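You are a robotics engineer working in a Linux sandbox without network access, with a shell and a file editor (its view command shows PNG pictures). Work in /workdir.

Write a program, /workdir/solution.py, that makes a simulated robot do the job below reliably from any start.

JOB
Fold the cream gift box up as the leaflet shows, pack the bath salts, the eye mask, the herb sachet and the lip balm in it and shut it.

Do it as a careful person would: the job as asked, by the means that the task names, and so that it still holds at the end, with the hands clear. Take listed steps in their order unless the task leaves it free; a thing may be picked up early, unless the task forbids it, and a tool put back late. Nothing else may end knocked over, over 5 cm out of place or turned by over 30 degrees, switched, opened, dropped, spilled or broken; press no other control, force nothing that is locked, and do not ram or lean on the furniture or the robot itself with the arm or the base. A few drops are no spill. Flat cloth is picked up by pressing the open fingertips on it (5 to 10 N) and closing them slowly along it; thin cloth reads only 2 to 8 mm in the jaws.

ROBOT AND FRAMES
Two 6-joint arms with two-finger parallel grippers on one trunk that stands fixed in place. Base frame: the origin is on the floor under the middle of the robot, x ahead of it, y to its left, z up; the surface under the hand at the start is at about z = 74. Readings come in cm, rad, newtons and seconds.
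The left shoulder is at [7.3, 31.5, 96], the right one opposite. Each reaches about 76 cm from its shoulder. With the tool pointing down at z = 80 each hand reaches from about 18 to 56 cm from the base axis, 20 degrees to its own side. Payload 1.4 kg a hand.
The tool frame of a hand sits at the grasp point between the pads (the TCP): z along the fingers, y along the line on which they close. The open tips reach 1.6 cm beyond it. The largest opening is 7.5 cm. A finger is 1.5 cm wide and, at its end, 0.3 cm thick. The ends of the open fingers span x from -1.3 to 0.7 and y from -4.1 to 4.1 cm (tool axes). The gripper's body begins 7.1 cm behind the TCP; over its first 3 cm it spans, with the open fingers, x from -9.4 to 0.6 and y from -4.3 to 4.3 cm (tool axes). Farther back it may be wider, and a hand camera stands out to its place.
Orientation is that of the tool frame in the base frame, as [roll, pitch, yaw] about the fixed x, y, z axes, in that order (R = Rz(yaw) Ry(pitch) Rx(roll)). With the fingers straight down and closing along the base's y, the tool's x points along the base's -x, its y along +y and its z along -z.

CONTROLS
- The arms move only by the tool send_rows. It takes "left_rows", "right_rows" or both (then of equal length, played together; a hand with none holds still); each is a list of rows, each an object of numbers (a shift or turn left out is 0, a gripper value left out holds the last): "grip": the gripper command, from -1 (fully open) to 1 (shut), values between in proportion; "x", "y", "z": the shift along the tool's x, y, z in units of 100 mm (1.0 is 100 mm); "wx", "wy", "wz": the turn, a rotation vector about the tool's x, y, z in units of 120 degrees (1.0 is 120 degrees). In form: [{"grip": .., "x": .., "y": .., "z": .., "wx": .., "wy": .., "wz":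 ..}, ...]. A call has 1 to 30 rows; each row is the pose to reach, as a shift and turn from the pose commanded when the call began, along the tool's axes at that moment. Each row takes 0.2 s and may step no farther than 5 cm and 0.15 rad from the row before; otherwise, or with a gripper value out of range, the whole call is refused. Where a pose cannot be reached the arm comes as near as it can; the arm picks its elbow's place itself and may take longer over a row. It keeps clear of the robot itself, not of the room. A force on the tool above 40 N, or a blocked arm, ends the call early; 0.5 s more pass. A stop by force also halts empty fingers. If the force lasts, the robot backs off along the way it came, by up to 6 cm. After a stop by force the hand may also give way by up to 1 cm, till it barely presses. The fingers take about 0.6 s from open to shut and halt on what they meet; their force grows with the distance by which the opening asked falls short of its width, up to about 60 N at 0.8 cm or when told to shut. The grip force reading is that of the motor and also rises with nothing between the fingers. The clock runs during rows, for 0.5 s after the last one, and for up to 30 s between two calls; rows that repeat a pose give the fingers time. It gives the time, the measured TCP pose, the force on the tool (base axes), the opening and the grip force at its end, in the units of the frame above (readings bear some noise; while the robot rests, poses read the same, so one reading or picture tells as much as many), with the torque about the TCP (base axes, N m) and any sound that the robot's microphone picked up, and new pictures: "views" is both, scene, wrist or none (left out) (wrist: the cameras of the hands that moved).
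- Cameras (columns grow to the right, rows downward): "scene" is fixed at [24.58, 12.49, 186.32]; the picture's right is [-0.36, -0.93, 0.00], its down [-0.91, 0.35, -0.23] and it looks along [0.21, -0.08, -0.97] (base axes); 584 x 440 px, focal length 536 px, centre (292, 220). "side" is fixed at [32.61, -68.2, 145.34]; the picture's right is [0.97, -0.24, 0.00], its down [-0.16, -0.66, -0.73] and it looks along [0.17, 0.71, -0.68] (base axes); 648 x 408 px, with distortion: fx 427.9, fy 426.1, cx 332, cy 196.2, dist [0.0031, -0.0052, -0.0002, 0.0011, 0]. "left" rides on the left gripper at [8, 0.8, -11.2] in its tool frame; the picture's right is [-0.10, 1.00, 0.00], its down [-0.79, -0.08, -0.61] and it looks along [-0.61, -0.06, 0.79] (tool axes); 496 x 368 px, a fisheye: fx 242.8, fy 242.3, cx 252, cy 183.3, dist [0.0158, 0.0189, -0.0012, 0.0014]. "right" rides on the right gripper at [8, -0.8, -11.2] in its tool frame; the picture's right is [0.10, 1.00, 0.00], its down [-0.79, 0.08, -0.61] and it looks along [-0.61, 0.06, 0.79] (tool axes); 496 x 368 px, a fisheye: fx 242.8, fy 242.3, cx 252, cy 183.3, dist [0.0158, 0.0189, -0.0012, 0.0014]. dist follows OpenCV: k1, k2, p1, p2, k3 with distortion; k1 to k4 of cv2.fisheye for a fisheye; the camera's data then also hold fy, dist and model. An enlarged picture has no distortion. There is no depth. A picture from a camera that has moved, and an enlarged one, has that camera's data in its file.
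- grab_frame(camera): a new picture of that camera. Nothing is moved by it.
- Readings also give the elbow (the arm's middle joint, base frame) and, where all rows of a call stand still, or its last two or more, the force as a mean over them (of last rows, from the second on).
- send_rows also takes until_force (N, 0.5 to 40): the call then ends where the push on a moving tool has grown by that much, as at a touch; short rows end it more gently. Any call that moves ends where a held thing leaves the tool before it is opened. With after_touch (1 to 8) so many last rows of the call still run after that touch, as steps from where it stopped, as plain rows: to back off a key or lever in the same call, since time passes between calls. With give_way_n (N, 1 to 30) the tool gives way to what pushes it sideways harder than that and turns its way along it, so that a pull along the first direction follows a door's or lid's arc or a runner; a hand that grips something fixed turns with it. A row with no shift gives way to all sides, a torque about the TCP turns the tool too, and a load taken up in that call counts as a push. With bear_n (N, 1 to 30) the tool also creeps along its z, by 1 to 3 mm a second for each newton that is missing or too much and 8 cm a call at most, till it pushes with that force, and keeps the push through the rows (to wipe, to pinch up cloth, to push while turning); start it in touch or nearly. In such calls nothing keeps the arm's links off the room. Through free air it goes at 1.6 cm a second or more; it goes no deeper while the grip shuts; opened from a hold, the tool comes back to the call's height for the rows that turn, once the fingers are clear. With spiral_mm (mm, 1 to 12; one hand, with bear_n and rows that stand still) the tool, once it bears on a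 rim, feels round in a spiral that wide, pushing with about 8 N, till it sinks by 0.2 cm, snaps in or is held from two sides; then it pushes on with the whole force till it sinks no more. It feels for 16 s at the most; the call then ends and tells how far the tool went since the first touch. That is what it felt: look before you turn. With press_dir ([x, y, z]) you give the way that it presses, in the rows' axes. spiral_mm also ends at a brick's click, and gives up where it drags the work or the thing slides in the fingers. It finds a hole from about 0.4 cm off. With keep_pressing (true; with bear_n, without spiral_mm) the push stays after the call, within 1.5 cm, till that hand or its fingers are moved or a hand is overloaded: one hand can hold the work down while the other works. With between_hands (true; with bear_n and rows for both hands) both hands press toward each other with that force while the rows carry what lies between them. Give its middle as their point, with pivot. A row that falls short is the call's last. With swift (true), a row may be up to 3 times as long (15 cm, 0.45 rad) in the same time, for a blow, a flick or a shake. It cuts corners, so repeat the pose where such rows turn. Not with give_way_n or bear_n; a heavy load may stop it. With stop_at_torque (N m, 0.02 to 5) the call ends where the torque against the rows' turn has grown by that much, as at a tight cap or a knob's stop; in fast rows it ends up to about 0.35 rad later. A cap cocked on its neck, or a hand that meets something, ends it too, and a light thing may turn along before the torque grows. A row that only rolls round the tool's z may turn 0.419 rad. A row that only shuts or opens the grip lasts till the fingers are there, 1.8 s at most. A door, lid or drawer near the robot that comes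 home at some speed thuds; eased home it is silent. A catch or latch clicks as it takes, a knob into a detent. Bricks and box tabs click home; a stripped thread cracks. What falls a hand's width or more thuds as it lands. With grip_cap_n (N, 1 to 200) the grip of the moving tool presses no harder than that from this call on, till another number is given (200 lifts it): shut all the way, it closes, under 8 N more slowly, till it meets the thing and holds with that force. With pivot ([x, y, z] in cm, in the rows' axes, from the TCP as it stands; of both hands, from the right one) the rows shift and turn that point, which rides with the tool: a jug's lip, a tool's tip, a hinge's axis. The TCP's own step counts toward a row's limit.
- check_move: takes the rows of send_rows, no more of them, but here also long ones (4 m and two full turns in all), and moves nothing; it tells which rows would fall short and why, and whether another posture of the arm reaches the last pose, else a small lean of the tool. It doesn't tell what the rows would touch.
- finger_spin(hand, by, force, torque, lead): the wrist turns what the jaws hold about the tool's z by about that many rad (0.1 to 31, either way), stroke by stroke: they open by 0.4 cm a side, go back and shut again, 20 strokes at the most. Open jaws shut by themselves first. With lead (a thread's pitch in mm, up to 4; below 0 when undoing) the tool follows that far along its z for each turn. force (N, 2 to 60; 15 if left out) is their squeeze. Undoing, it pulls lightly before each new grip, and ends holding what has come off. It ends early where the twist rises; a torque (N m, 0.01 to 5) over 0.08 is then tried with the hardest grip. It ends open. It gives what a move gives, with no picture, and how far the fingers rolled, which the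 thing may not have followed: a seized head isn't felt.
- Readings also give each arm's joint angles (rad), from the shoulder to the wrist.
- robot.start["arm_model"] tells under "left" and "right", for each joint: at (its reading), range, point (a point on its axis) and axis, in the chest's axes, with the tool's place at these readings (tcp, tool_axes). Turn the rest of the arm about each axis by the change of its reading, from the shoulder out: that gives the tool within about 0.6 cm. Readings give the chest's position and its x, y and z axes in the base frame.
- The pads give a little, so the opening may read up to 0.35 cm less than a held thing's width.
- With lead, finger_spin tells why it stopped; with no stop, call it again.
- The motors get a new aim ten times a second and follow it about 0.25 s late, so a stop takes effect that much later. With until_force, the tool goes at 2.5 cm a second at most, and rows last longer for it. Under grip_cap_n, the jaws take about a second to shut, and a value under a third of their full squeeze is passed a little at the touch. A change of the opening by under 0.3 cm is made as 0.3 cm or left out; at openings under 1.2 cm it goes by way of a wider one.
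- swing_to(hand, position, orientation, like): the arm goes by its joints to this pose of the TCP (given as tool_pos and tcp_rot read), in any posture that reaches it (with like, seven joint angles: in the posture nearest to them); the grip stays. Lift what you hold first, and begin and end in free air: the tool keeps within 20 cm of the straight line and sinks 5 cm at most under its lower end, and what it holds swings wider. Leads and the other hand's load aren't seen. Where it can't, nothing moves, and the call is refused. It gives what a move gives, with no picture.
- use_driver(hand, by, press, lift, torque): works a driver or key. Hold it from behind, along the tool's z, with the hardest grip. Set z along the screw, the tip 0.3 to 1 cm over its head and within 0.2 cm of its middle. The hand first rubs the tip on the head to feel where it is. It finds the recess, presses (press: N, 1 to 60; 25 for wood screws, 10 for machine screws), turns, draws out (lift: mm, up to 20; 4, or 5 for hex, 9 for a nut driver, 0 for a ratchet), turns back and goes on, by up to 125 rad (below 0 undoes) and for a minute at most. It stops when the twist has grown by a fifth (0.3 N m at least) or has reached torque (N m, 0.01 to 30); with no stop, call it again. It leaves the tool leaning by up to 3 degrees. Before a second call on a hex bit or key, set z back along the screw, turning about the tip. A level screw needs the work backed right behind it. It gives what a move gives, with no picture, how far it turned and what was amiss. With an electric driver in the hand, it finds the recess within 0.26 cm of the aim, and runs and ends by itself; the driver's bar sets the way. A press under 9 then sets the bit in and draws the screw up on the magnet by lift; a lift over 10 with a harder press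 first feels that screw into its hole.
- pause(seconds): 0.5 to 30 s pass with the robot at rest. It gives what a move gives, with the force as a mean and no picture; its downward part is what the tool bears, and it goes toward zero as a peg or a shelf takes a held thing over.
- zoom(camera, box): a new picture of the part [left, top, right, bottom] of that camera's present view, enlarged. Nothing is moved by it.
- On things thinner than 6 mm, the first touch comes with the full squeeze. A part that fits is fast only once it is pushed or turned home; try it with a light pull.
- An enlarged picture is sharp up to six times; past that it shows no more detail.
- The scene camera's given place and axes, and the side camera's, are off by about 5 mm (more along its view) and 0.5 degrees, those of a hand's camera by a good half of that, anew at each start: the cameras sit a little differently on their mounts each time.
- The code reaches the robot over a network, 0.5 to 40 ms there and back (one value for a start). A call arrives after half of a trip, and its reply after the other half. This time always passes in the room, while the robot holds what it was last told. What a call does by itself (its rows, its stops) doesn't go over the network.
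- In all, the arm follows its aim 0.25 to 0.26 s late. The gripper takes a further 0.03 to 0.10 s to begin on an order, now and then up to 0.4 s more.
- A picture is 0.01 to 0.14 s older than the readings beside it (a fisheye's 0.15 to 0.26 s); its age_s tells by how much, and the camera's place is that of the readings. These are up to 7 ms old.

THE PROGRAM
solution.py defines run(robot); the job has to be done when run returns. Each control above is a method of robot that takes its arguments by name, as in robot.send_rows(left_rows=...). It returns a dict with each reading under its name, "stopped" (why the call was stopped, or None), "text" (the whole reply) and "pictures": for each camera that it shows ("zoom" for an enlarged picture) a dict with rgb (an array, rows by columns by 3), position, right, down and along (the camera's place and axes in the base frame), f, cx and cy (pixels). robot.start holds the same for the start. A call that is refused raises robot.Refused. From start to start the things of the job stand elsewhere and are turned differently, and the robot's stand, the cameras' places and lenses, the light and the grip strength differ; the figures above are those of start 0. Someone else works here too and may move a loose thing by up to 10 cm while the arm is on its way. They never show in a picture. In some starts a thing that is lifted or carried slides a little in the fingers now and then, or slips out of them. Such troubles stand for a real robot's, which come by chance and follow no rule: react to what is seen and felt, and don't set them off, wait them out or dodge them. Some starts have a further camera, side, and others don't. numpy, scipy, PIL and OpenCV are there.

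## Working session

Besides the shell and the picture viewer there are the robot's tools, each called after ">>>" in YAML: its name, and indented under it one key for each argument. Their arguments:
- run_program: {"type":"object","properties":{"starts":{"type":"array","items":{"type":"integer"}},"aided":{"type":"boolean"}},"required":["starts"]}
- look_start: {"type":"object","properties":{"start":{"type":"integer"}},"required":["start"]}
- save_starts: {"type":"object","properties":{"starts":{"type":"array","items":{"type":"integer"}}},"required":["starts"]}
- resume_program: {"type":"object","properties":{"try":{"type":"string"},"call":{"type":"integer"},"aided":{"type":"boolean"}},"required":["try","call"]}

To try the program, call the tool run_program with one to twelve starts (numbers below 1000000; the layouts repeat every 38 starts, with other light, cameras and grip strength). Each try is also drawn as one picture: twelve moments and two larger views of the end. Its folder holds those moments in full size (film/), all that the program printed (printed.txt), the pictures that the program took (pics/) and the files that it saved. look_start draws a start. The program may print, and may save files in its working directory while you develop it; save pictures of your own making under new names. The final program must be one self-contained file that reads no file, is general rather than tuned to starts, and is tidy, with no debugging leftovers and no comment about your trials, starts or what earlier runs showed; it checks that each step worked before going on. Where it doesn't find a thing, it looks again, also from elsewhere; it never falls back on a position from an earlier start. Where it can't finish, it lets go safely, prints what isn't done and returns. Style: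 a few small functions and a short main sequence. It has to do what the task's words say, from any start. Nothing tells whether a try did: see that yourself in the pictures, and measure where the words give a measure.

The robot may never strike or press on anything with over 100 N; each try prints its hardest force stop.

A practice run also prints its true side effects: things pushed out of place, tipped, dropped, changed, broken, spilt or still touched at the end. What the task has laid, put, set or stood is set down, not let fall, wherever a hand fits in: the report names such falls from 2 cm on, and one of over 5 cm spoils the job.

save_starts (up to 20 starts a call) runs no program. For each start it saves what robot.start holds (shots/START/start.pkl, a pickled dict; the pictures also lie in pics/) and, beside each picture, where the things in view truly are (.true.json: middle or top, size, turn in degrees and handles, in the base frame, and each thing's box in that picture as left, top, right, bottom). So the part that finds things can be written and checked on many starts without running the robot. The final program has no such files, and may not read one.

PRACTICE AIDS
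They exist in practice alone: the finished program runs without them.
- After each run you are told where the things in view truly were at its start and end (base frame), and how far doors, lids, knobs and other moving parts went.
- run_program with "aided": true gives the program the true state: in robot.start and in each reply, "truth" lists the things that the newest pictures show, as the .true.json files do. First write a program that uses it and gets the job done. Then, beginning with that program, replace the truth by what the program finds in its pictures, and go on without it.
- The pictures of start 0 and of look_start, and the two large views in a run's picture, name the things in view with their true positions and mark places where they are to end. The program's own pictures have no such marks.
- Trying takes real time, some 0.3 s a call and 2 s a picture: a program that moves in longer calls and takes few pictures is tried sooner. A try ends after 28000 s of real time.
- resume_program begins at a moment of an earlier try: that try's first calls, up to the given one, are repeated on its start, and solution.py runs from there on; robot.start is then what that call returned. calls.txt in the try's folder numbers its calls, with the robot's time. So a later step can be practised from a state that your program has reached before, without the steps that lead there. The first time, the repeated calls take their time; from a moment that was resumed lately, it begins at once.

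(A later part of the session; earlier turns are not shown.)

>>> run_program:
  starts: [414,415,416,417,380,384,388,390,393,394,403,404]
  aided: true

```text
start 414: the program ran to its end; ended at 1320 s after 786 calls; force stops 0; side effects: none; picture: runs/104_start414/film.png
truly, at the start (base frame, cm): cream gift box middle [43.6, -20.2, 74.1], turned 176.0 degrees; bath salts middle [54.1, 27.1, 76.2], turned 138.0 degrees; cream gift box inside top [43.6, -20.4, 74.3], turned 176.0 degrees; eye mask middle [48.4, 22.0, 76.1], turned 133.0 degrees; herb sachet middle [37.6, 11.3, 76.1], turned 132.0 degrees; lip balm middle [43.3, 16.4, 76.2], turned 139.0 degrees; cream gift box right front ear middle [33.3, -9.0, 74.1], turned to -0.0 degrees (shut 90.0, open 0.0); gift board middle [46.0, 19.0, 74.6], turned 135.0 degrees; cream gift box right side middle [32.5, -19.4, 74.1], turned to 0.0 degrees (shut 90.0, open 0.0); cream gift box wall top middle [44.5, -7.1, 74.1], turned to -0.0 degrees (shut 90.0, open 0.0); cream gift box inner wall middle [44.7, -4.4, 74.1], turned to 0.0 degrees (shut 90.0, open 0.0); cream gift box front wall middle [44.3, -9.9, 74.1], turned to -0.0 degrees (shut 90.0, open 0.0); cream gift box right back ear middle [31.7, -29.7, 74.1], turned to 0.0 degrees (shut 90.0, open 0.0); cream gift box left front ear middle [55.4, -10.6, 74.1], turned to -0.0 degrees (shut 90.0, open 0.0); cream gift box back wall middle [42.8, -30.6, 74.1], turned to -0.0 degrees (shut 90.0, open 0.0); cream gift box left side middle [54.7, -21.1, 74.1], turned to 0.0 degrees (shut 90.0, open 0.0)
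truly, at the end (base frame, cm): cream gift box middle [41.2, -9.4, 74.1], turned 145.0 degrees; bath salts middle [46.2, -9.2, 75.3], turned 145.0 degrees; cream gift box inside top [41.1, -9.5, 74.3], turned 145.0 degrees; eye mask middle [35.8, -10.3, 75.2], turned 145.0 degrees; herb sachet middle [39.8, -4.8, 75.2], turned 144.0 degrees; lip balm middle [42.4, -14.7, 75.3], turned 144.0 degrees; cream gift box left back ear middle [41.6, -19.0, 76.6], turned to 89.4 degrees (shut 90.0, open 0.0); cream gift box back wall middle [36.6, -15.9, 76.6], turned to 87.6 degrees (shut 90.0, open 0.0); cream gift box right back ear middle [32.0, -12.2, 76.6], turned to 89.4 degrees (shut 90.0, open 0.0); gift board middle [46.0, 19.0, 74.6], turned 135.0 degrees; cream gift box lid middle [40.8, -10.0, 78.7], turned to 95.0 degrees (shut 90.0, open 0.0); cream gift box left lid wing middle [47.6, -14.5, 76.8], turned to 88.6 degrees (shut 90.0, open 0.0); cream gift box left side middle [48.3, -14.4, 76.6], turned to 89.7 degrees (shut 90.0, open 0.0); cream gift box right lid wing middle [34.2, -5.0, 76.8], turned to 87.9 degrees (shut 90.0, open 0.0); cream gift box right side middle [34.1, -4.4, 76.6], turned to 89.7 degrees (shut 90.0, open 0.0)
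truly, parts that move: cream gift box right front ear turns from 90 (shut) to 0 (open) degrees: -0 at the start, -17.2 to 149.5 on the way, 89.6 at the end; cream gift box right side turns from 90 (shut) to 0 (open) degrees: 0 at the start, 0 to 142.4 on the way, 89.7 at the end; cream gift box wall top turns from 90 (shut) to 0 (open) degrees: -0 at the start, -0.2 to 81.6 on the way, 81.1 at the end; cream gift box inner wall turns from 90 (shut) to 0 (open) degrees: 0 at the start, 0 to 122.1 on the way, 98 at the end; cream gift box front wall turns from 90 (shut) to 0 (open) degrees: -0 at the start, -6 to 91.1 on the way, 89.5 at the end; cream gift box right back ear turns from 90 (shut) to 0 (open) degrees: 0 at the start, -17.2 to 149.4 on the way, 89.4 at the end; cream gift box left front ear turns from 90 (shut) to 0 (open) degrees: -0 at the start, -5.8 to 130.6 on the way, 89.6 at the end; cream gift box back wall turns from 90 (shut) to 0 (open) degrees: -0 at the start, -1.7 to 90.5 on the way, 87.6 at the end
== survey 0 t=0
== ready 29 t=48
== sides 177 t=274
== ears 289 t=502
== up 358 t=618
== front 475 t=807
Taking it up again: the box has been moved
== back 517 t=887
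== lid 596 t=1055
== check 596 t=1055
== pack 704 t=1190
== shut 774 t=1292
== home 786 t=1320

start 415: the program ran to its end; ended at 1311 s after 770 calls; force stops 0; side effects: none; picture: runs/104_start415/film.png
truly, at the start (base frame, cm): cream gift box middle [42.0, -22.7, 74.1], turned 145.0 degrees; bath salts middle [34.1, 30.8, 76.2], turned -132.0 degrees; cream gift box inside top [41.9, -22.8, 74.3], turned 145.0 degrees; eye mask middle [39.1, 25.2, 76.1], turned -137.0 degrees; herb sachet middle [49.8, 14.4, 76.1], turned -138.0 degrees; lip balm middle [44.8, 20.0, 76.2], turned -131.0 degrees; cream gift box right front ear middle [38.9, -7.7, 74.1], turned to -0.0 degrees (shut 90.0, open 0.0); gift board middle [42.1, 22.7, 74.6], turned -135.0 degrees; cream gift box right side middle [32.9, -16.3, 74.1], turned to 0.0 degrees (shut 90.0, open 0.0); cream gift box front wall middle [47.9, -14.2, 74.1], turned to -0.0 degrees (shut 90.0, open 0.0); cream gift box wall top middle [49.5, -11.9, 74.1], turned to -0.0 degrees (shut 90.0, open 0.0); cream gift box right back ear middle [27.0, -24.8, 74.1], turned to 0.0 degrees (shut 90.0, open 0.0); cream gift box inner wall middle [51.1, -9.6, 74.1], turned to -0.0 degrees (shut 90.0, open 0.0); cream gift box back wall middle [36.0, -31.2, 74.1], turned to -0.0 degrees (shut 90.0, open 0.0); cream gift box left front ear middle [57.1, -20.4, 74.1], turned to -0.0 degrees (shut 90.0, open 0.0); cream gift box right lid wing middle [22.0, -33.7, 74.1], turned to 0.0 degrees (shut 90.0, open 0.0)
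truly, at the end (base frame, cm): cream gift box middle [41.2, -9.1, 74.1], turned 142.0 degrees; bath salts middle [45.8, -9.0, 75.3], turned 141.0 degrees; cream gift box inside top [41.0, -9.2, 74.3], turned 142.0 degrees; eye mask middle [41.6, -14.4, 75.2], turned 141.0 degrees; herb sachet middle [39.6, -4.4, 75.2], turned 141.0 degrees; gift board middle [42.3, 22.6, 74.6], turned -135.0 degrees; cream gift box left back ear middle [41.1, -18.7, 76.6], turned to 89.4 degrees (shut 90.0, open 0.0); cream gift box back wall middle [36.2, -15.4, 76.6], turned to 87.6 degrees (shut 90.0, open 0.0); cream gift box right back ear middle [31.8, -11.4, 76.6], turned to 89.4 degrees (shut 90.0, open 0.0); cream gift box lid middle [40.7, -9.7, 78.7], turned to 95.0 degrees (shut 90.0, open 0.0); cream gift box left lid wing middle [47.3, -14.6, 76.8], turned to 88.6 degrees (shut 90.0, open 0.0); cream gift box left side middle [48.0, -14.4, 76.6], turned to 89.7 degrees (shut 90.0, open 0.0); cream gift box right lid wing middle [34.4, -4.4, 76.8], turned to 88.6 degrees (shut 90.0, open 0.0); cream gift box right side middle [34.3, -3.8, 76.6], turned to 89.7 degrees (shut 90.0, open 0.0)
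truly, parts that move: cream gift box right front ear turns from 90 (shut) to 0 (open) degrees: -0 at the start, -5 to 154.6 on the way, 89.6 at the end; cream gift box right side turns from 90 (shut) to 0 (open) degrees: 0 at the start, 0 to 136.9 on the way, 89.7 at the end; cream gift box front wall turns from 90 (shut) to 0 (open) degrees: -0 at the start, -1 to 90.5 on the way, 89.5 at the end; cream gift box wall top turns from 90 (shut) to 0 (open) degrees: -0 at the start, -0.3 to 81.5 on the way, 80.8 at the end; cream gift box right back ear turns from 90 (shut) to 0 (open) degrees: 0 at the start, -5 to 150 on the way, 89.4 at the end; cream gift box inner wall turns from 90 (shut) to 0 (open) degrees: -0 at the start, -0 to 128.8 on the way, 98.3 at the end; cream gift box back wall turns from 90 (shut) to 0 (open) degrees: -0 at the start, -4.7 to 90.5 on the way, 87.6 at the end; cream gift box left front ear turns from 90 (shut) to 0 (open) degrees: -0 at the start, -7.9 to 151.3 on the way, 89.6 at the end
== survey 0 t=0
== ready 29 t=49
== sides 180 t=271
== ears 285 t=498
== up 354 t=624
== front 451 t=789
== back 478 t=845
== lid 549 t=991
== check 549 t=991
== pack 688 t=1181
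== shut 758 t=1282
== home 770 t=1311

start 416: the program ran to its end; ended at 1228 s after 723 calls; force stops 0; side effects: none; picture: runs/104_start416/film.png
truly, at the start (base frame, cm): cream gift box middle [46.5, -4.2, 74.1], turned 163.0 degrees; bath salts middle [62.4, 18.3, 76.2], turned 35.0 degrees; cream gift box inside top [46.4, -4.3, 74.3], turned 163.0 degrees; eye mask middle [58.7, 24.9, 76.1], turned 30.0 degrees; herb sachet middle [50.7, 37.8, 76.1], turned 29.0 degrees; lip balm middle [54.4, 31.1, 76.2], turned 36.0 degrees; cream gift box right side middle [35.8, -0.8, 74.1], turned to -0.0 degrees (shut 90.0, open 0.0); cream gift box right back ear middle [32.8, -10.7, 74.1], turned to 0.0 degrees (shut 90.0, open 0.0); cream gift box right front ear middle [39.0, 9.2, 74.1], turned to -0.0 degrees (shut 90.0, open 0.0); cream gift box right lid wing middle [30.7, -20.8, 74.1], turned to 0.0 degrees (shut 90.0, open 0.0); gift board middle [56.4, 27.9, 74.6], turned 32.0 degrees; cream gift box back wall middle [43.4, -14.1, 74.1], turned to -0.0 degrees (shut 90.0, open 0.0); cream gift box front wall middle [49.5, 5.8, 74.1], turned to -0.0 degrees (shut 90.0, open 0.0); cream gift box lid middle [40.4, -23.5, 74.1], turned to -0.0 degrees (shut 90.0, open 0.0); cream gift box wall top middle [50.4, 8.4, 74.1], turned to -0.0 degrees (shut 90.0, open 0.0); cream gift box inner wall middle [51.2, 11.0, 74.1], turned to -0.0 degrees (shut 90.0, open 0.0)
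truly, at the end (base frame, cm): cream gift box middle [42.2, -8.6, 74.1], turned 142.0 degrees; bath salts middle [46.6, -8.5, 75.3], turned -38.0 degrees; cream gift box inside top [42.1, -8.8, 74.3], turned 142.0 degrees; eye mask middle [43.0, -13.6, 75.2], turned -38.0 degrees; herb sachet middle [40.9, -4.1, 75.2], turned -38.0 degrees; lip balm middle [36.8, -9.2, 75.3], turned -37.0 degrees; cream gift box left back ear middle [42.2, -18.3, 76.6], turned to 89.4 degrees (shut 90.0, open 0.0); cream gift box back wall middle [37.3, -14.9, 76.6], turned to 87.6 degrees (shut 90.0, open 0.0); cream gift box right back ear middle [32.9, -11.0, 76.6], turned to 89.4 degrees (shut 90.0, open 0.0); gift board middle [56.4, 27.9, 74.6], turned 32.0 degrees; cream gift box lid middle [41.8, -9.2, 78.7], turned to 95.0 degrees (shut 90.0, open 0.0); cream gift box left lid wing middle [48.4, -14.1, 76.8], turned to 88.4 degrees (shut 90.0, open 0.0); cream gift box left side middle [49.0, -14.0, 76.6], turned to 89.7 degrees (shut 90.0, open 0.0)
truly, parts that move: cream gift box right side turns from 90 (shut) to 0 (open) degrees: -0 at the start, -0 to 136.2 on the way, 89.7 at the end; cream gift box right back ear turns from 90 (shut) to 0 (open) degrees: 0 at the start, -3.4 to 150.3 on the way, 89.4 at the end; cream gift box right front ear turns from 90 (shut) to 0 (open) degrees: -0 at the start, -3.5 to 155.1 on the way, 89.6 at the end; cream gift box right lid wing turns from 90 (shut) to 0 (open) degrees: 0 at the start, 0 to 152.7 on the way, 88.2 at the end; cream gift box back wall turns from 90 (shut) to 0 (open) degrees: -0 at the start, -8.1 to 90.5 on the way, 87.6 at the end; cream gift box front wall turns from 90 (shut) to 0 (open) degrees: -0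 at the start, -0.1 to 90.6 on the way, 89.6 at the end; cream gift box lid turns from 90 (shut) to 0 (open) degrees: -0 at the start, -0.7 to 95 on the way, 95 at the end; cream gift box wall top turns from 90 (shut) to 0 (open) degrees: -0 at the start, -0.3 to 81.1 on the way, 77.2 at the end
== survey 0 t=0
== ready 29 t=49
== sides 166 t=255
== ears 274 t=469
== up 345 t=601
== front 428 t=735
== back 454 t=789
== lid 532 t=951
== check 532 t=951
== pack 640 t=1096
== shut 711 t=1199
== home 723 t=1228

start 417: the program ran to its end; ended at 1576 s after 879 calls; force stops 0; side effects: none; picture: runs/104_start417/film.png
truly, at the start (base frame, cm): cream gift box middle [34.3, -6.1, 74.1], turned 176.0 degrees; bath salts middle [38.8, 39.3, 76.2], turned -179.0 degrees; cream gift box inside top [34.3, -6.3, 74.3], turned 176.0 degrees; eye mask middle [38.2, 31.7, 76.1], turned 176.0 degrees; herb sachet middle [37.7, 16.5, 76.1], turned 175.0 degrees; lip balm middle [38.3, 24.1, 76.2], turned -178.0 degrees; gift board middle [38.4, 27.9, 74.6], turned 178.0 degrees; cream gift box right front ear middle [24.0, 5.1, 74.1], turned to -0.0 degrees (shut 90.0, open 0.0); cream gift box right side middle [23.3, -5.3, 74.1], turned to 0.0 degrees (shut 90.0, open 0.0); cream gift box front wall middle [35.1, 4.2, 74.1], turned to -0.0 degrees (shut 90.0, open 0.0); cream gift box wall top middle [35.3, 7.0, 74.1], turned to -0.0 degrees (shut 90.0, open 0.0); cream gift box inner wall middle [35.5, 9.7, 74.1], turned to 0.0 degrees (shut 90.0, open 0.0); cream gift box right back ear middle [22.5, -15.6, 74.1], turned to 0.0 degrees (shut 90.0, open 0.0); cream gift box back wall middle [33.6, -16.5, 74.1], turned to -0.0 degrees (shut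 90.0, open 0.0); cream gift box left front ear middle [46.2, 3.6, 74.1], turned to -0.0 degrees (shut 90.0, open 0.0); cream gift box left side middle [45.4, -6.9, 74.1], turned to 0.0 degrees (shut 90.0, open 0.0)
truly, at the end (base frame, cm): cream gift box middle [38.5, -10.0, 74.1], turned 178.0 degrees; bath salts middle [34.3, -6.9, 75.3], turned 178.0 degrees; cream gift box inside top [38.5, -10.2, 74.3], turned 178.0 degrees; herb sachet middle [34.5, -13.7, 75.2], turned 178.0 degrees; lip balm middle [42.7, -7.9, 75.3], turned 176.0 degrees; gift board middle [38.5, 27.9, 74.6], turned 178.0 degrees; cream gift box right back ear middle [32.4, -17.4, 76.6], turned to 89.4 degrees (shut 90.0, open 0.0); cream gift box back wall middle [38.3, -18.0, 76.6], turned to 87.6 degrees (shut 90.0, open 0.0); cream gift box left back ear middle [44.2, -17.8, 76.6], turned to 89.4 degrees (shut 90.0, open 0.0); cream gift box right lid wing middle [30.3, -10.3, 76.8], turned to 89.1 degrees (shut 90.0, open 0.0); cream gift box right side middle [29.9, -9.8, 76.6], turned to 89.7 degrees (shut 90.0, open 0.0); cream gift box lid middle [38.5, -10.7, 78.7], turned to 95.0 degrees (shut 90.0, open 0.0); cream gift box left lid wing middle [46.7, -10.7, 76.8], turned to 88.8 degrees (shut 90.0, open 0.0); cream gift box left side middle [47.2, -10.2, 76.6], turned to 89.7 degrees (shut 90.0, open 0.0)
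truly, parts that move: cream gift box right front ear turns from 90 (shut) to 0 (open) degrees: -0 at the start, -7.4 to 147.1 on the way, 89.6 at the end; cream gift box right side turns from 90 (shut) to 0 (open) degrees: 0 at the start, 0 to 138.1 on the way, 89.7 at the end; cream gift box front wall turns from 90 (shut) to 0 (open) degrees: -0 at the start, -5.2 to 90.5 on the way, 89.5 at the end; cream gift box wall top turns from 90 (shut) to 0 (open) degrees: -0 at the start, -0.3 to 81.5 on the way, 81 at the end; cream gift box inner wall turns from 90 (shut) to 0 (open) degrees: 0 at the start, 0 to 122.4 on the way, 98 at the end; cream gift box right back ear turns from 90 (shut) to 0 (open) degrees: 0 at the start, -7.4 to 150.9 on the way, 89.4 at the end; cream gift box back wall turns from 90 (shut) to 0 (open) degrees: -0 at the start, -1.6 to 90.5 on the way, 87.6 at the end; cream gift box left front ear turns from 90 (shut) to 0 (open) degrees: -0 at the start, -12.6 to 131 on the way, 89.6 at the end
== survey 0 t=0
== ready 29 t=54
== sides 195 t=345
== ears 330 t=617
== up 398 t=749
== front 496 t=910
== back 522 t=963
Taking it up again: the box has been moved
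== lid 634 t=1199
== check 634 t=1199
== pack 746 t=1348
== shut 829 t=1467
Taking it up again: the lid doesn't go home
Taking it up again: the lid doesn't go home
== home 879 t=1576

start 380: the program ran to its end; ended at 936 s after 530 calls; force stops 0; side effects: gift box on the floor; picture: runs/104_start380/film.png
truly, at the start (base frame, cm): cream gift box middle [47.1, -4.6, 74.1], turned -178.0 degrees; bath salts middle [42.9, 35.1, 76.2], turned -132.0 degrees; cream gift box inside top [47.1, -4.8, 74.3], turned -178.0 degrees; eye mask middle [48.0, 29.4, 76.1], turned -137.0 degrees; herb sachet middle [58.7, 18.6, 76.1], turned -138.0 degrees; lip balm middle [53.6, 24.3, 76.2], turned -131.0 degrees; cream gift box right side middle [36.0, -4.9, 74.1], turned to 0.0 degrees (shut 90.0, open 0.0); cream gift box right back ear middle [36.3, -15.2, 74.1], turned to 0.0 degrees (shut 90.0, open 0.0); cream gift box right front ear middle [35.7, 5.6, 74.1], turned to -0.0 degrees (shut 90.0, open 0.0); cream gift box right lid wing middle [37.6, -25.4, 74.1], turned to 0.0 degrees (shut 90.0, open 0.0); cream gift box back wall middle [47.4, -15.0, 74.1], turned to -0.0 degrees (shut 90.0, open 0.0); cream gift box front wall middle [46.8, 5.7, 74.1], turned to -0.0 degrees (shut 90.0, open 0.0); cream gift box wall top middle [46.7, 8.5, 74.1], turned to -0.0 degrees (shut 90.0, open 0.0); cream gift box inner wall middle [46.7, 11.3, 74.1], turned to 0.0 degrees (shut 90.0, open 0.0); cream gift box lid middle [47.6, -24.8, 74.1], turned to 0.0 degrees (shut 90.0, open 0.0); cream gift box left side middle [58.2, -4.3, 74.1], turned to 0.0 degrees (shut 90.0, open 0.0)
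truly, at the end (base frame, cm): cream gift box middle [36.2, 14.2, 0.1], turned -179.0 degrees; bath salts middle [42.9, 35.1, 76.2], turned -132.0 degrees; cream gift box inside top [36.2, 14.0, 0.3], turned -179.0 degrees; eye mask middle [48.0, 29.4, 76.1], turned -137.0 degrees; herb sachet middle [58.7, 18.6, 76.1], turned -138.0 degrees; lip balm middle [53.6, 24.3, 76.2], turned -131.0 degrees; gift board middle [50.9, 27.0, 74.6], turned -135.0 degrees
truly, parts that move: cream gift box right side turns from 90 (shut) to 0 (open) degrees: 0 at the start, -0.1 to 141.4 on the way, 88.9 at the end; cream gift box right back ear turns from 90 (shut) to 0 (open) degrees: 0 at the start, -14.4 to 148.9 on the way, 86 at the end; cream gift box right front ear turns from 90 (shut) to 0 (open) degrees: -0 at the start, -14.4 to 142.9 on the way, 89.6 at the end; cream gift box right lid wing turns from 90 (shut) to 0 (open) degrees: 0 at the start, 0 to 0 on the way, 0 at the end; cream gift box back wall turns from 90 (shut) to 0 (open) degrees: -0 at the start, -1.6 to 75 on the way, 26.1 at the end; cream gift box front wall turns from 90 (shut) to 0 (open) degrees: -0 at the start, -11.7 to 90.6 on the way, 89.6 at the end; cream gift box wall top turns from 90 (shut) to 0 (open) degrees: -0 at the start, -0.3 to 81.7 on the way, 78.2 at the end; cream gift box inner wall turns from 90 (shut) to 0 (open) degrees: 0 at the start, 0 to 121.5 on the way, 100.8 at the end
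== survey 0 t=0
== ready 31 t=52
== sides 161 t=242
== ears 273 t=468
== up 338 t=588
== front 454 t=778
== back 481 t=832
Taking it up again: the box has been moved
Taking it up again: no hand can move the box
Taking it up again: no hand can move the box
TROUBLE no hand can move the box
== trouble 530 t=936

start 384: the program ran to its end; ended at 1330 s after 790 calls; force stops 0; side effects: none; picture: runs/104_start384/film.png
truly, at the start (base frame, cm): cream gift box middle [52.8, -7.5, 74.1], turned 157.0 degrees; bath salts middle [52.0, 25.0, 76.2], turned -54.0 degrees; cream gift box inside top [52.7, -7.6, 74.3], turned 157.0 degrees; eye mask middle [58.6, 28.8, 76.1], turned -59.0 degrees; herb sachet middle [71.4, 37.0, 76.1], turned -60.0 degrees; lip balm middle [64.8, 33.2, 76.2], turned -53.0 degrees; cream gift box right back ear middle [38.5, -12.6, 74.1], turned to 0.0 degrees (shut 90.0, open 0.0); cream gift box right side middle [42.6, -3.1, 74.1], turned to 0.0 degrees (shut 90.0, open 0.0); cream gift box right lid wing middle [35.4, -22.3, 74.1], turned to 0.0 degrees (shut 90.0, open 0.0); cream gift box right front ear middle [46.8, 6.6, 74.1], turned to -0.0 degrees (shut 90.0, open 0.0); cream gift box back wall middle [48.7, -17.0, 74.1], turned to -0.0 degrees (shut 90.0, open 0.0); cream gift box lid middle [44.8, -26.1, 74.1], turned to 0.0 degrees (shut 90.0, open 0.0); cream gift box front wall middle [56.9, 2.1, 74.1], turned to -0.0 degrees (shut 90.0, open 0.0); cream gift box wall top middle [58.0, 4.6, 74.1], turned to -0.0 degrees (shut 90.0, open 0.0); cream gift box inner wall middle [59.1, 7.1, 74.1], turned to 0.0 degrees (shut 90.0, open 0.0); cream gift box lid flap middle [41.1, -34.7, 74.1],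 turned to 0.0 degrees (shut 90.0, open 0.0)
truly, at the end (base frame, cm): cream gift box middle [39.7, -10.3, 74.1], turned 165.0 degrees; bath salts middle [36.5, -6.3, 75.3], turned -15.0 degrees; cream gift box inside top [39.6, -10.4, 74.3], turned 165.0 degrees; eye mask middle [42.1, -14.4, 75.2], turned -15.0 degrees; herb sachet middle [35.2, -13.0, 75.2], turned -15.0 degrees; lip balm middle [44.3, -8.3, 75.3], turned -15.0 degrees; cream gift box right back ear middle [32.0, -16.1, 76.6], turned to 89.4 degrees (shut 90.0, open 0.0); cream gift box back wall middle [37.7, -18.0, 76.6], turned to 87.6 degrees (shut 90.0, open 0.0); cream gift box left back ear middle [43.5, -19.1, 76.6], turned to 89.4 degrees (shut 90.0, open 0.0); cream gift box lid middle [39.5, -11.0, 78.7], turned to 95.0 degrees (shut 90.0, open 0.0); cream gift box right lid wing middle [31.6, -8.7, 76.8], turned to 87.9 degrees (shut 90.0, open 0.0); cream gift box right side middle [31.3, -8.1, 76.6], turned to 89.7 degrees (shut 90.0, open 0.0); cream gift box left lid wing middle [47.5, -12.8, 76.8], turned to 88.6 degrees (shut 90.0, open 0.0); cream gift box left side middle [48.1, -12.4, 76.6], turned to 89.7 degrees (shut 90.0, open 0.0); gift board middle [61.6, 31.2, 74.6], turned -57.0 degrees
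truly, parts that move: cream gift box right back ear turns from 90 (shut) to 0 (open) degrees: 0 at the start, -1.8 to 155.1 on the way, 89.4 at the end; cream gift box right side turns from 90 (shut) to 0 (open) degrees: 0 at the start, 0 to 135.2 on the way, 89.7 at the end; cream gift box right lid wing turns from 90 (shut) to 0 (open) degrees: 0 at the start, 0 to 150.9 on the way, 87.9 at the end; cream gift box right front ear turns from 90 (shut) to 0 (open) degrees: -0 at the start, -1.8 to 154.6 on the way, 89.6 at the end; cream gift box back wall turns from 90 (shut) to 0 (open) degrees: -0 at the start, -3.8 to 90.5 on the way, 87.6 at the end; cream gift box lid turns from 90 (shut) to 0 (open) degrees: 0 at the start, -1.1 to 95 on the way, 95 at the end; cream gift box front wall turns from 90 (shut) to 0 (open) degrees: -0 at the start, -1.4 to 90.6 on the way, 89.5 at the end; cream gift box wall top turns from 90 (shut) to 0 (open) degrees: -0 at the start, -0.2 to 80.3 on the way, 80 at the end
== survey 0 t=0
== ready 29 t=47
== sides 165 t=248
== ears 271 t=464
== up 327 t=558
== front 428 t=728
== back 457 t=783
== lid 577 t=1025
== check 577 t=1025
== pack 708 t=1200
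== shut 778 t=1301
== home 790 t=1330

start 388: the program ran to its end; ended at 1409 s after 816 calls; force stops 0; side effects: none; picture: runs/104_start388/film.png
truly, at the start (base frame, cm): cream gift box middle [29.3, -6.4, 74.1], turned 177.0 degrees; bath salts middle [62.1, 38.1, 76.2], turned 126.0 degrees; cream gift box inside top [29.3, -6.6, 74.3], turned 177.0 degrees; eye mask middle [55.5, 34.3, 76.1], turned 121.0 degrees; herb sachet middle [42.7, 26.2, 76.1], turned 120.0 degrees; lip balm middle [49.3, 29.9, 76.2], turned 127.0 degrees; cream gift box front wall middle [29.8, 3.9, 74.1], turned to -0.0 degrees (shut 90.0, open 0.0); cream gift box wall top middle [30.0, 6.7, 74.1], turned to -0.0 degrees (shut 90.0, open 0.0); cream gift box right side middle [18.2, -5.9, 74.1], turned to -0.0 degrees (shut 90.0, open 0.0); cream gift box right front ear middle [18.7, 4.6, 74.1], turned to -0.0 degrees (shut 90.0, open 0.0); cream gift box inner wall middle [30.1, 9.4, 74.1], turned to 0.0 degrees (shut 90.0, open 0.0); cream gift box left side middle [40.4, -7.0, 74.1], turned to -0.0 degrees (shut 90.0, open 0.0); cream gift box left front ear middle [40.9, 3.5, 74.1], turned to -0.0 degrees (shut 90.0, open 0.0); cream gift box back wall middle [28.8, -16.8, 74.1], turned to -0.0 degrees (shut 90.0, open 0.0); cream gift box right back ear middle [17.7, -16.2, 74.1], turned to 0.0 degrees (shut 90.0, open 0.0); cream gift box left back ear middle [39.8, -17.3, 74.1], turned to 0.0 degrees (shut 90.0, open 0.0)
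truly, at the end (base frame, cm): cream gift box middle [40.4, -9.1, 74.1], turned 144.0 degrees; bath salts middle [45.1, -8.6, 75.3], turned 143.0 degrees; cream gift box inside top [40.3, -9.2, 74.3], turned 144.0 degrees; eye mask middle [34.9, -9.8, 75.2], turned 143.0 degrees; cream gift box left back ear middle [40.7, -18.7, 76.6], turned to 89.4 degrees (shut 90.0, open 0.0); cream gift box back wall middle [35.7, -15.5, 76.6], turned to 87.6 degrees (shut 90.0, open 0.0); cream gift box right back ear middle [31.2, -11.7, 76.6], turned to 89.4 degrees (shut 90.0, open 0.0); gift board middle [52.6, 32.0, 74.6], turned 123.0 degrees; cream gift box lid middle [40.0, -9.6, 78.7], turned to 95.0 degrees (shut 90.0, open 0.0); cream gift box left lid wing middle [46.8, -14.3, 76.8], turned to 89.0 degrees (shut 90.0, open 0.0); cream gift box left side middle [47.4, -14.2, 76.6], turned to 89.7 degrees (shut 90.0, open 0.0); cream gift box right lid wing middle [33.5, -4.5, 76.8], turned to 87.9 degrees (shut 90.0, open 0.0); cream gift box right side middle [33.5, -3.9, 76.6], turned to 89.7 degrees (shut 90.0, open 0.0)
truly, parts that move: cream gift box front wall turns from 90 (shut) to 0 (open) degrees: -0 at the start, -3.5 to 90.5 on the way, 89.5 at the end; cream gift box wall top turns from 90 (shut) to 0 (open) degrees: -0 at the start, -0.2 to 80.4 on the way, 80.1 at the end; cream gift box right side turns from 90 (shut) to 0 (open) degrees: -0 at the start, -0 to 139.3 on the way, 89.7 at the end; cream gift box right front ear turns from 90 (shut) to 0 (open) degrees: -0 at the start, -10 to 151.1 on the way, 89.6 at the end; cream gift box inner wall turns from 90 (shut) to 0 (open) degrees: 0 at the start, 0 to 123.5 on the way, 98.9 at the end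; cream gift box left side turns from 90 (shut) to 0 (open) degrees: -0 at the start, -0 to 142.3 on the way, 89.7 at the end; cream gift box left front ear turns from 90 (shut) to 0 (open) degrees: -0 at the start, -17.1 to 142.7 on the way, 89.6 at the end; cream gift box back wall turns from 90 (shut) to 0 (open) degrees: -0 at the start, -1.6 to 89 on the way, 87.6 at the end
== survey 0 t=0
== ready 29 t=55
== sides 175 t=308
== ears 286 t=534
== up 354 t=682
== front 453 t=847
== back 482 t=903
== lid 558 t=1056
== check 558 t=1056
== pack 734 t=1278
== shut 804 t=1380
== home 816 t=1408

start 390: the program ran to its end; ended at 1230 s after 735 calls; force stops 0; side effects: none; picture: runs/104_start390/film.png
truly, at the start (base frame, cm): cream gift box middle [42.8, -19.5, 74.1], turned -176.0 degrees; bath salts middle [58.3, 3.0, 76.2], turned 45.0 degrees; cream gift box inside top [42.9, -19.6, 74.3], turned -176.0 degrees; eye mask middle [53.5, 8.9, 76.1], turned 40.0 degrees; herb sachet middle [43.3, 20.1, 76.1], turned 39.0 degrees; lip balm middle [48.1, 14.2, 76.2], turned 46.0 degrees; cream gift box right side middle [31.8, -20.3, 74.1], turned to 0.0 degrees (shut 90.0, open 0.0); cream gift box right back ear middle [32.5, -30.6, 74.1], turned to 0.0 degrees (shut 90.0, open 0.0); cream gift box right front ear middle [31.0, -9.8, 74.1], turned to -0.0 degrees (shut 90.0, open 0.0); cream gift box back wall middle [43.6, -29.8, 74.1], turned to -0.0 degrees (shut 90.0, open 0.0); cream gift box front wall middle [42.1, -9.1, 74.1], turned to -0.0 degrees (shut 90.0, open 0.0); cream gift box wall top middle [41.9, -6.3, 74.1], turned to -0.0 degrees (shut 90.0, open 0.0); cream gift box inner wall middle [41.7, -3.6, 74.1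], turned to 0.0 degrees (shut 90.0, open 0.0); cream gift box left side middle [53.9, -18.6, 74.1], turned to 0.0 degrees (shut 90.0, open 0.0); cream gift box right lid wing middle [34.3, -40.7, 74.1], turned to 0.0 degrees (shut 90.0, open 0.0); cream gift box lid middle [44.3, -39.6, 74.1], turned to 0.0 degrees (shut 90.0, open 0.0)
truly, at the end (base frame, cm): cream gift box middle [41.6, -8.0, 74.1], turned 143.0 degrees; bath salts middle [42.1, -12.9, 75.3], turned -37.0 degrees; cream gift box inside top [41.5, -8.1, 74.3], turned 143.0 degrees; eye mask middle [36.0, -8.6, 75.2], turned -37.0 degrees; herb sachet middle [40.5, -3.5, 75.2], turned -37.0 degrees; lip balm middle [46.0, -8.1, 75.3], turned -38.0 degrees; cream gift box left back ear middle [41.7, -17.6, 76.6], turned to 89.4 degrees (shut 90.0, open 0.0); cream gift box back wall middle [36.8, -14.3, 76.6], turned to 87.6 degrees (shut 90.0, open 0.0); cream gift box right back ear middle [32.3, -10.4, 76.6], turned to 89.4 degrees (shut 90.0, open 0.0); cream gift box lid middle [41.2, -8.5, 78.7], turned to 94.9 degrees (shut 90.0, open 0.0); cream gift box left lid wing middle [47.9, -13.3, 76.8], turned to 89.2 degrees (shut 90.0, open 0.0); cream gift box left side middle [48.5, -13.2, 76.6], turned to 89.7 degrees (shut 90.0, open 0.0); cream gift box right lid wing middle [34.8, -3.3, 76.8], turned to 87.9 degrees (shut 90.0, open 0.0)
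truly, parts that move: cream gift box right side turns from 90 (shut) to 0 (open) degrees: 0 at the start, 0 to 137.7 on the way, 89.7 at the end; cream gift box right back ear turns from 90 (shut) to 0 (open) degrees: 0 at the start, -6.5 to 148.1 on the way, 89.4 at the end; cream gift box right front ear turns from 90 (shut) to 0 (open) degrees: -0 at the start, -6.5 to 150.5 on the way, 89.6 at the end; cream gift box back wall turns from 90 (shut) to 0 (open) degrees: -0 at the start, -1.7 to 90.5 on the way, 87.6 at the end; cream gift box front wall turns from 90 (shut) to 0 (open) degrees: -0 at the start, -2.3 to 90.5 on the way, 89.5 at the end; cream gift box wall top turns from 90 (shut) to 0 (open) degrees: -0 at the start, -0.3 to 81.2 on the way, 80.9 at the end; cream gift box inner wall turns from 90 (shut) to 0 (open) degrees: 0 at the start, 0 to 124.3 on the way, 98.1 at the end; cream gift box left side turns from 90 (shut) to 0 (open) degrees: 0 at the start, 0 to 138.2 on the way, 89.7 at the end
== survey 0 t=0
== ready 29 t=46
== sides 141 t=201
== ears 236 t=403
== up 289 t=492
== front 385 t=656
== back 414 t=711
Taking it up again: the box has been moved
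== lid 524 t=921
== check 524 t=921
== pack 653 t=1099
== shut 723 t=1201
== home 735 t=1230

start 393: the program ran to its end; ended at 1626 s after 996 calls; force stops 0; side effects: none; picture: runs/104_start393/film.png
truly, at the start (base frame, cm): cream gift box middle [43.2, -8.8, 74.1], turned -178.0 degrees; bath salts middle [74.2, 24.4, 76.2], turned 116.0 degrees; cream gift box inside top [43.2, -9.0, 74.3], turned -178.0 degrees; eye mask middle [67.0, 21.8, 76.1], turned 111.0 degrees; herb sachet middle [53.1, 15.7, 76.1], turned 110.0 degrees; lip balm middle [60.2, 18.4, 76.2], turned 117.0 degrees; cream gift box right side middle [32.1, -9.2, 74.1], turned to 0.0 degrees (shut 90.0, open 0.0); cream gift box right front ear middle [31.7, 1.3, 74.1], turned to -0.0 degrees (shut 90.0, open 0.0); cream gift box right back ear middle [32.4, -19.5, 74.1], turned to 0.0 degrees (shut 90.0, open 0.0); cream gift box front wall middle [42.8, 1.5, 74.1], turned to -0.0 degrees (shut 90.0, open 0.0); cream gift box wall top middle [42.7, 4.3, 74.1], turned to -0.0 degrees (shut 90.0, open 0.0); cream gift box back wall middle [43.5, -19.2, 74.1], turned to -0.0 degrees (shut 90.0, open 0.0); cream gift box inner wall middle [42.6, 7.1, 74.1], turned to 0.0 degrees (shut 90.0, open 0.0); cream gift box right lid wing middle [33.8, -29.7, 74.1], turned to 0.0 degrees (shut 90.0, open 0.0); cream gift box left side middle [54.3, -8.4, 74.1], turned to 0.0 degrees (shut 90.0, open 0.0); cream gift box lid middle [43.9, -29.0, 74.1], turned to 0.0 degrees (shut 90.0, open 0.0)
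truly, at the end (base frame, cm): cream gift box middle [40.7, -8.4, 74.1], turned -168.0 degrees; bath salts middle [36.6, -6.3, 75.3], turned -168.0 degrees; cream gift box inside top [40.7, -8.5, 74.3], turned -168.0 degrees; eye mask middle [45.5, -11.3, 75.2], turned -169.0 degrees; herb sachet middle [38.0, -13.0, 75.2], turned -168.0 degrees; lip balm middle [44.3, -4.8, 75.3], turned -168.0 degrees; cream gift box right lid wing middle [34.3, -17.7, 85.2], turned to 87.4 degrees (shut 90.0, open 0.0); cream gift box lid middle [42.8, -17.8, 85.2], turned to 50.5 degrees (shut 90.0, open 0.0); cream gift box lid flap middle [42.0, -14.6, 92.6], turned to 76.0 degrees (shut 90.0, open 0.0); cream gift box right back ear middle [36.5, -17.2, 76.6], turned to 86.2 degrees (shut 90.0, open 0.0); cream gift box back wall middle [42.7, -17.6, 76.0], turned to 50.0 degrees (shut 90.0, open 0.0); cream gift box right side middle [32.2, -10.2, 76.6], turned to 88.9 degrees (shut 90.0, open 0.0); cream gift box left lid wing middle [50.4, -14.2, 85.2], turned to 87.6 degrees (shut 90.0, open 0.0); cream gift box left back ear middle [48.2, -14.7, 76.6], turned to 86.2 degrees (shut 90.0, open 0.0); cream gift box right front ear middle [33.4, -2.2, 76.7], turned to 89.6 degrees (shut 90.0, open 0.0)
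truly, parts that move: cream gift box right side turns from 90 (shut) to 0 (open) degrees: 0 at the start, 0 to 135.9 on the way, 88.9 at the end; cream gift box right front ear turns from 90 (shut) to 0 (open) degrees: -0 at the start, -2.9 to 146.6 on the way, 89.6 at the end; cream gift box right back ear turns from 90 (shut) to 0 (open) degrees: 0 at the start, -2.8 to 147.3 on the way, 86.2 at the end; cream gift box front wall turns from 90 (shut) to 0 (open) degrees: -0 at the start, -1 to 90.6 on the way, 89.4 at the end; cream gift box wall top turns from 90 (shut) to 0 (open) degrees: -0 at the start, -0.2 to 85 on the way, 84 at the end; cream gift box back wall turns from 90 (shut) to 0 (open) degrees: -0 at the start, -9.1 to 90.6 on the way, 50 at the end; cream gift box inner wall turns from 90 (shut) to 0 (open) degrees: 0 at the start, 0 to 123.1 on the way, 95.1 at the end; cream gift box right lid wing turns from 90 (shut) to 0 (open) degrees: 0 at the start, -1.4 to 152.2 on the way, 87.4 at the end
== survey 0 t=0
== ready 29 t=49
== sides 154 t=223
== ears 268 t=457
== up 336 t=575
== front 465 t=778
== back 491 t=830
== lid 565 t=994
== check 623 t=1080
== pack 795 t=1300
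Taking it up again: the tuck flap doesn't get behind the front wall
Taking it up again: the box has been moved
Taking it up again: the tuck flap doesn't get behind the front wall
TROUBLE the tuck flap doesn't get behind the front wall
== trouble 996 t=1626

start 394: the program ran to its end; ended at 1383 s after 795 calls; force stops 0; side effects: none; picture: runs/104_start394/film.png
truly, at the start (base frame, cm): cream gift box middle [35.9, -18.1, 74.1], turned -176.0 degrees; bath salts middle [63.8, 8.6, 76.2], turned 78.0 degrees; cream gift box inside top [35.9, -18.3, 74.3], turned -176.0 degrees; eye mask middle [56.6, 10.9, 76.1], turned 73.0 degrees; herb sachet middle [41.9, 14.9, 76.1], turned 72.0 degrees; lip balm middle [49.1, 12.5, 76.2], turned 79.0 degrees; cream gift box right side middle [24.8, -18.9, 74.1], turned to 0.0 degrees (shut 90.0, open 0.0); cream gift box front wall middle [35.1, -7.7, 74.1], turned to -0.0 degrees (shut 90.0, open 0.0); cream gift box right front ear middle [24.0, -8.4, 74.1], turned to -0.0 degrees (shut 90.0, open 0.0); cream gift box wall top middle [34.9, -5.0, 74.1], turned to -0.0 degrees (shut 90.0, open 0.0); cream gift box inner wall middle [34.7, -2.2, 74.1], turned to 0.0 degrees (shut 90.0, open 0.0); cream gift box back wall middle [36.6, -28.4, 74.1], turned to -0.0 degrees (shut 90.0, open 0.0); cream gift box right back ear middle [25.6, -29.2, 74.1], turned to 0.0 degrees (shut 90.0, open 0.0); cream gift box left side middle [47.0, -17.3, 74.1], turned to 0.0 degrees (shut 90.0, open 0.0); cream gift box left front ear middle [46.2, -6.8, 74.1], turned to -0.0 degrees (shut 90.0, open 0.0); cream gift box left back ear middle [47.7, -27.6, 74.1], turned to 0.0 degrees (shut 90.0, open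 0.0)
truly, at the end (base frame, cm): cream gift box middle [37.4, -9.8, 74.1], turned 178.0 degrees; bath salts middle [41.2, -7.3, 75.3], turned 176.0 degrees; cream gift box inside top [37.4, -10.0, 74.3], turned 178.0 degrees; eye mask middle [33.3, -13.4, 75.2], turned -2.0 degrees; herb sachet middle [33.8, -6.6, 75.2], turned -178.0 degrees; lip balm middle [41.4, -13.8, 75.3], turned 177.0 degrees; cream gift box right back ear middle [31.3, -17.2, 76.6], turned to 89.4 degrees (shut 90.0, open 0.0); cream gift box back wall middle [37.2, -17.8, 76.6], turned to 87.6 degrees (shut 90.0, open 0.0); cream gift box left back ear middle [43.1, -17.6, 76.6], turned to 89.4 degrees (shut 90.0, open 0.0); cream gift box right lid wing middle [29.2, -10.1, 76.8], turned to 87.9 degrees (shut 90.0, open 0.0); cream gift box right side middle [28.8, -9.6, 76.6], turned to 89.7 degrees (shut 90.0, open 0.0); cream gift box lid middle [37.4, -10.5, 78.7], turned to 95.0 degrees (shut 90.0, open 0.0); cream gift box left lid wing middle [45.7, -10.6, 76.8], turned to 88.5 degrees (shut 90.0, open 0.0); cream gift box left side middle [46.1, -10.1, 76.6], turned to 89.7 degrees (shut 90.0, open 0.0)
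truly, parts that move: cream gift box right side turns from 90 (shut) to 0 (open) degrees: 0 at the start, 0 to 137.3 on the way, 89.7 at the end; cream gift box front wall turns from 90 (shut) to 0 (open) degrees: -0 at the start, -5.7 to 90.5 on the way, 89.5 at the end; cream gift box right front ear turns from 90 (shut) to 0 (open) degrees: -0 at the start, -5.7 to 147.5 on the way, 89.6 at the end; cream gift box wall top turns from 90 (shut) to 0 (open) degrees: -0 at the start, -0.2 to 81 on the way, 80.8 at the end; cream gift box inner wall turns from 90 (shut) to 0 (open) degrees: 0 at the start, 0 to 122.2 on the way, 98.3 at the end; cream gift box back wall turns from 90 (shut) to 0 (open) degrees: -0 at the start, -1.6 to 90.5 on the way, 87.6 at the end; cream gift box right back ear turns from 90 (shut) to 0 (open) degrees: 0 at the start, -5.7 to 150.3 on the way, 89.4 at the end; cream gift box left side turns from 90 (shut) to 0 (open) degrees: 0 at the start, 0 to 139.3 on the way, 89.7 at the end
== survey 0 t=0
== ready 29 t=49
== sides 232 t=401
== ears 329 t=606
== up 382 t=695
== front 477 t=855
== back 504 t=910
== lid 576 t=1058
== check 576 t=1058
== pack 699 t=1231
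== shut 783 t=1353
== home 795 t=1382

start 403: the program ran to its end; ended at 1422 s after 837 calls; force stops 0; side effects: none; picture: runs/104_start403/film.png
truly, at the start (base frame, cm): cream gift box middle [53.4, -23.9, 74.1], turned 165.0 degrees; bath salts middle [68.0, 2.0, 76.2], turned 13.0 degrees; cream gift box inside top [53.3, -24.1, 74.3], turned 165.0 degrees; eye mask middle [67.1, 9.5, 76.1], turned 8.0 degrees; herb sachet middle [64.4, 24.5, 76.1], turned 7.0 degrees; lip balm middle [65.3, 16.9, 76.2], turned 14.0 degrees; cream gift box right side middle [42.6, -21.1, 74.1], turned to 0.0 degrees (shut 90.0, open 0.0); cream gift box right front ear middle [45.3, -10.9, 74.1], turned to -0.0 degrees (shut 90.0, open 0.0); cream gift box right back ear middle [40.0, -31.0, 74.1], turned to 0.0 degrees (shut 90.0, open 0.0); gift board middle [66.0, 13.2, 74.6], turned 10.0 degrees; cream gift box right lid wing middle [38.4, -41.2, 74.1], turned to 0.0 degrees (shut 90.0, open 0.0); cream gift box front wall middle [56.0, -13.9, 74.1], turned to -0.0 degrees (shut 90.0, open 0.0); cream gift box inner wall middle [57.4, -8.5, 74.1], turned to 0.0 degrees (shut 90.0, open 0.0); cream gift box back wall middle [50.7, -33.9, 74.1], turned to -0.0 degrees (shut 90.0, open 0.0); cream gift box wall top middle [56.7, -11.2, 74.1], turned to -0.0 degrees (shut 90.0, open 0.0); cream gift box lid middle [48.2, -43.5, 74.1], turned to 0.0 degrees (shut 90.0, open 0.0)
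truly, at the end (base frame, cm): cream gift box middle [37.3, 2.6, 74.1], turned -180.0 degrees; bath salts middle [32.8, -2.7, 75.3], turned -1.0 degrees; cream gift box inside top [37.3, 2.4, 74.3], turned -180.0 degrees; eye mask middle [32.9, 3.6, 75.2], turned 4.0 degrees; herb sachet middle [41.4, 3.3, 75.2], turned -4.0 degrees; lip balm middle [41.6, -2.6, 75.3], turned -2.0 degrees; cream gift box lid flap middle [37.3, -16.2, 89.8], turned to 68.9 degrees (shut 90.0, open 0.0); cream gift box right lid wing middle [28.9, -12.3, 83.0], turned to 85.5 degrees (shut 90.0, open 0.0); cream gift box lid middle [37.3, -13.8, 81.8], turned to 45.4 degrees (shut 90.0, open 0.0); cream gift box left lid wing middle [45.6, -12.3, 83.0], turned to 86.5 degrees (shut 90.0, open 0.0); cream gift box right front ear middle [31.5, 10.2, 76.7], turned to 89.9 degrees (shut 90.0, open 0.0); cream gift box wall top middle [37.3, 10.2, 79.1], turned to 79.7 degrees (shut 90.0, open 0.0); cream gift box front wall middle [37.3, 10.5, 76.6], turned to 89.5 degrees (shut 90.0, open 0.0); cream gift box inner wall middle [37.3, 9.8, 76.8], turned to 99.3 degrees (shut 90.0, open 0.0); cream gift box left front ear middle [43.0, 10.2, 76.7], turned to 89.9 degrees (shut 90.0, open 0.0); cream gift box back wall middle [37.3, -7.7, 74.8], turned to 14.5 degrees (shut 90.0, open 0.0)
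truly, parts that move: cream gift box right side turns from 90 (shut) to 0 (open) degrees: 0 at the start, -0.1 to 140.2 on the way, 88.6 at the end; cream gift box right front ear turns from 90 (shut) to 0 (open) degrees: -0 at the start, -11.7 to 145.7 on the way, 89.9 at the end; cream gift box right back ear turns from 90 (shut) to 0 (open) degrees: 0 at the start, -11.7 to 153.1 on the way, 87.3 at the end; cream gift box right lid wing turns from 90 (shut) to 0 (open) degrees: 0 at the start, -2.8 to 153.1 on the way, 85.5 at the end; cream gift box front wall turns from 90 (shut) to 0 (open) degrees: -0 at the start, -1.9 to 90.5 on the way, 89.5 at the end; cream gift box inner wall turns from 90 (shut) to 0 (open) degrees: 0 at the start, 0 to 125.7 on the way, 99.3 at the end; cream gift box back wall turns from 90 (shut) to 0 (open) degrees: -0 at the start, -3.6 to 71.2 on the way, 14.5 at the end; cream gift box wall top turns from 90 (shut) to 0 (open) degrees: -0 at the start, -0.3 to 80.3 on the way, 79.7 at the end
== survey 0 t=0
== ready 29 t=47
== sides 166 t=257
== ears 271 t=472
== up 328 t=568
== front 442 t=761
== back 471 t=817
== lid 551 t=991
== check 551 t=991
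== pack 689 t=1165
== shut 779 t=1300
Taking it up again: the box has been moved
Taking it up again: the lid doesn't go home
Taking it up again: the lid doesn't go home
TROUBLE the lid doesn't go home
== trouble 837 t=1422

start 404: the program ran to its end; ended at 1495 s after 841 calls; force stops 0; side effects: gift sachet on the floor; gift sachet was dropped, not set down; herb sachet was let fall 95 cm into its place; picture: runs/104_start404/film.png
truly, at the start (base frame, cm): cream gift box middle [53.6, -25.0, 74.1], turned 148.0 degrees; bath salts middle [50.0, 8.5, 76.2], turned -87.0 degrees; cream gift box inside top [53.5, -25.2, 74.3], turned 148.0 degrees; eye mask middle [57.6, 8.2, 76.1], turned -92.0 degrees; herb sachet middle [72.8, 8.2, 76.1], turned -93.0 degrees; lip balm middle [65.2, 8.6, 76.2], turned -86.0 degrees; cream gift box right back ear middle [38.7, -27.9, 74.1], turned to 0.0 degrees (shut 90.0, open 0.0); cream gift box right side middle [44.2, -19.1, 74.1], turned to 0.0 degrees (shut 90.0, open 0.0); cream gift box right lid wing middle [34.2, -37.1, 74.1], turned to 0.0 degrees (shut 90.0, open 0.0); cream gift box back wall middle [48.1, -33.8, 74.1], turned to -0.0 degrees (shut 90.0, open 0.0); cream gift box right front ear middle [49.8, -10.2, 74.1], turned to -0.0 degrees (shut 90.0, open 0.0); cream gift box lid middle [42.9, -42.2, 74.1], turned to -0.0 degrees (shut 90.0, open 0.0); cream gift box front wall middle [59.1, -16.2, 74.1], turned to -0.0 degrees (shut 90.0, open 0.0); cream gift box lid flap middle [37.9, -50.1, 74.1], turned to 0.0 degrees (shut 90.0, open 0.0); cream gift box wall top middle [60.6, -13.9, 74.1], turned to -0.0 degrees (shut 90.0, open 0.0); cream gift box left back ear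 middle [57.5, -39.7, 74.1], turned to 0.0 degrees (shut 90.0, open 0.0)
truly, at the end (base frame, cm): cream gift box middle [45.7, -9.6, 74.1], turned 138.0 degrees; bath salts middle [44.8, -4.7, 75.3], turned -43.0 degrees; cream gift box inside top [45.6, -9.7, 74.3], turned 138.0 degrees; eye mask middle [46.2, -15.1, 75.2], turned -43.0 degrees; herb sachet middle [26.5, 42.0, 0.9], turned 144.0 degrees; lip balm middle [51.0, -9.9, 75.3], turned -43.0 degrees; cream gift box lid flap middle [29.6, -27.4, 86.3], turned to 60.5 degrees (shut 90.0, open 0.0); cream gift box right side middle [39.2, -3.8, 76.6], turned to 89.1 degrees (shut 90.0, open 0.0); cream gift box right lid wing middle [27.8, -17.1, 81.4], turned to 88.5 degrees (shut 90.0, open 0.0); cream gift box lid middle [33.2, -23.3, 79.7], turned to 27.6 degrees (shut 90.0, open 0.0); cream gift box left lid wing middle [40.0, -28.2, 81.4], turned to 89.1 degrees (shut 90.0, open 0.0); cream gift box right back ear middle [36.1, -11.3, 76.6], turned to 88.0 degrees (shut 90.0, open 0.0); cream gift box left back ear middle [44.8, -19.5, 76.7], turned to 81.9 degrees (shut 90.0, open 0.0); cream gift box right front ear middle [46.5, -0.1, 76.6], turned to 89.6 degrees (shut 90.0, open 0.0); cream gift box back wall middle [38.7, -17.2, 74.6], turned to 11.0 degrees (shut 90.0, open 0.0); cream gift box wall top middle [50.8, -4.0, 79.1], turned to 81.4 degrees (shut 90.0, open 0.0)
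truly, parts that move: cream gift box right back ear turns from 90 (shut) to 0 (open) degrees: 0 at the start, -10.1 to 152.3 on the way, 88 at the end; cream gift box right side turns from 90 (shut) to 0 (open) degrees: 0 at the start, -1.8 to 139.4 on the way, 89.1 at the end; cream gift box right lid wing turns from 90 (shut) to 0 (open) degrees: 0 at the start, 0 to 153.1 on the way, 88.5 at the end; cream gift box back wall turns from 90 (shut) to 0 (open) degrees: -0 at the start, -1.6 to 72.1 on the way, 11 at the end; cream gift box right front ear turns from 90 (shut) to 0 (open) degrees: -0 at the start, -10.1 to 144 on the way, 89.6 at the end; cream gift box lid turns from 90 (shut) to 0 (open) degrees: -0 at the start, -1.7 to 61.7 on the way, 27.6 at the end; cream gift box front wall turns from 90 (shut) to 0 (open) degrees: -0 at the start, -6.6 to 92.4 on the way, 89.5 at the end; cream gift box lid flap turns from 90 (shut) to 0 (open) degrees: 0 at the start, -14.5 to 108.6 on the way, 60.5 at the end
== survey 0 t=0
== ready 29 t=48
== sides 172 t=263
== ears 284 t=504
== up 356 t=643
== front 483 t=856
== back 527 t=942
== lid 625 t=1134
== check 625 t=1134
Taking it up again: the left arm can't reach that far
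Taking it up again: the herb sachet isn't to be found
Taking it up again: the herb sachet isn't to be found
TROUBLE the herb sachet isn't to be found
== trouble 840 t=1495
```

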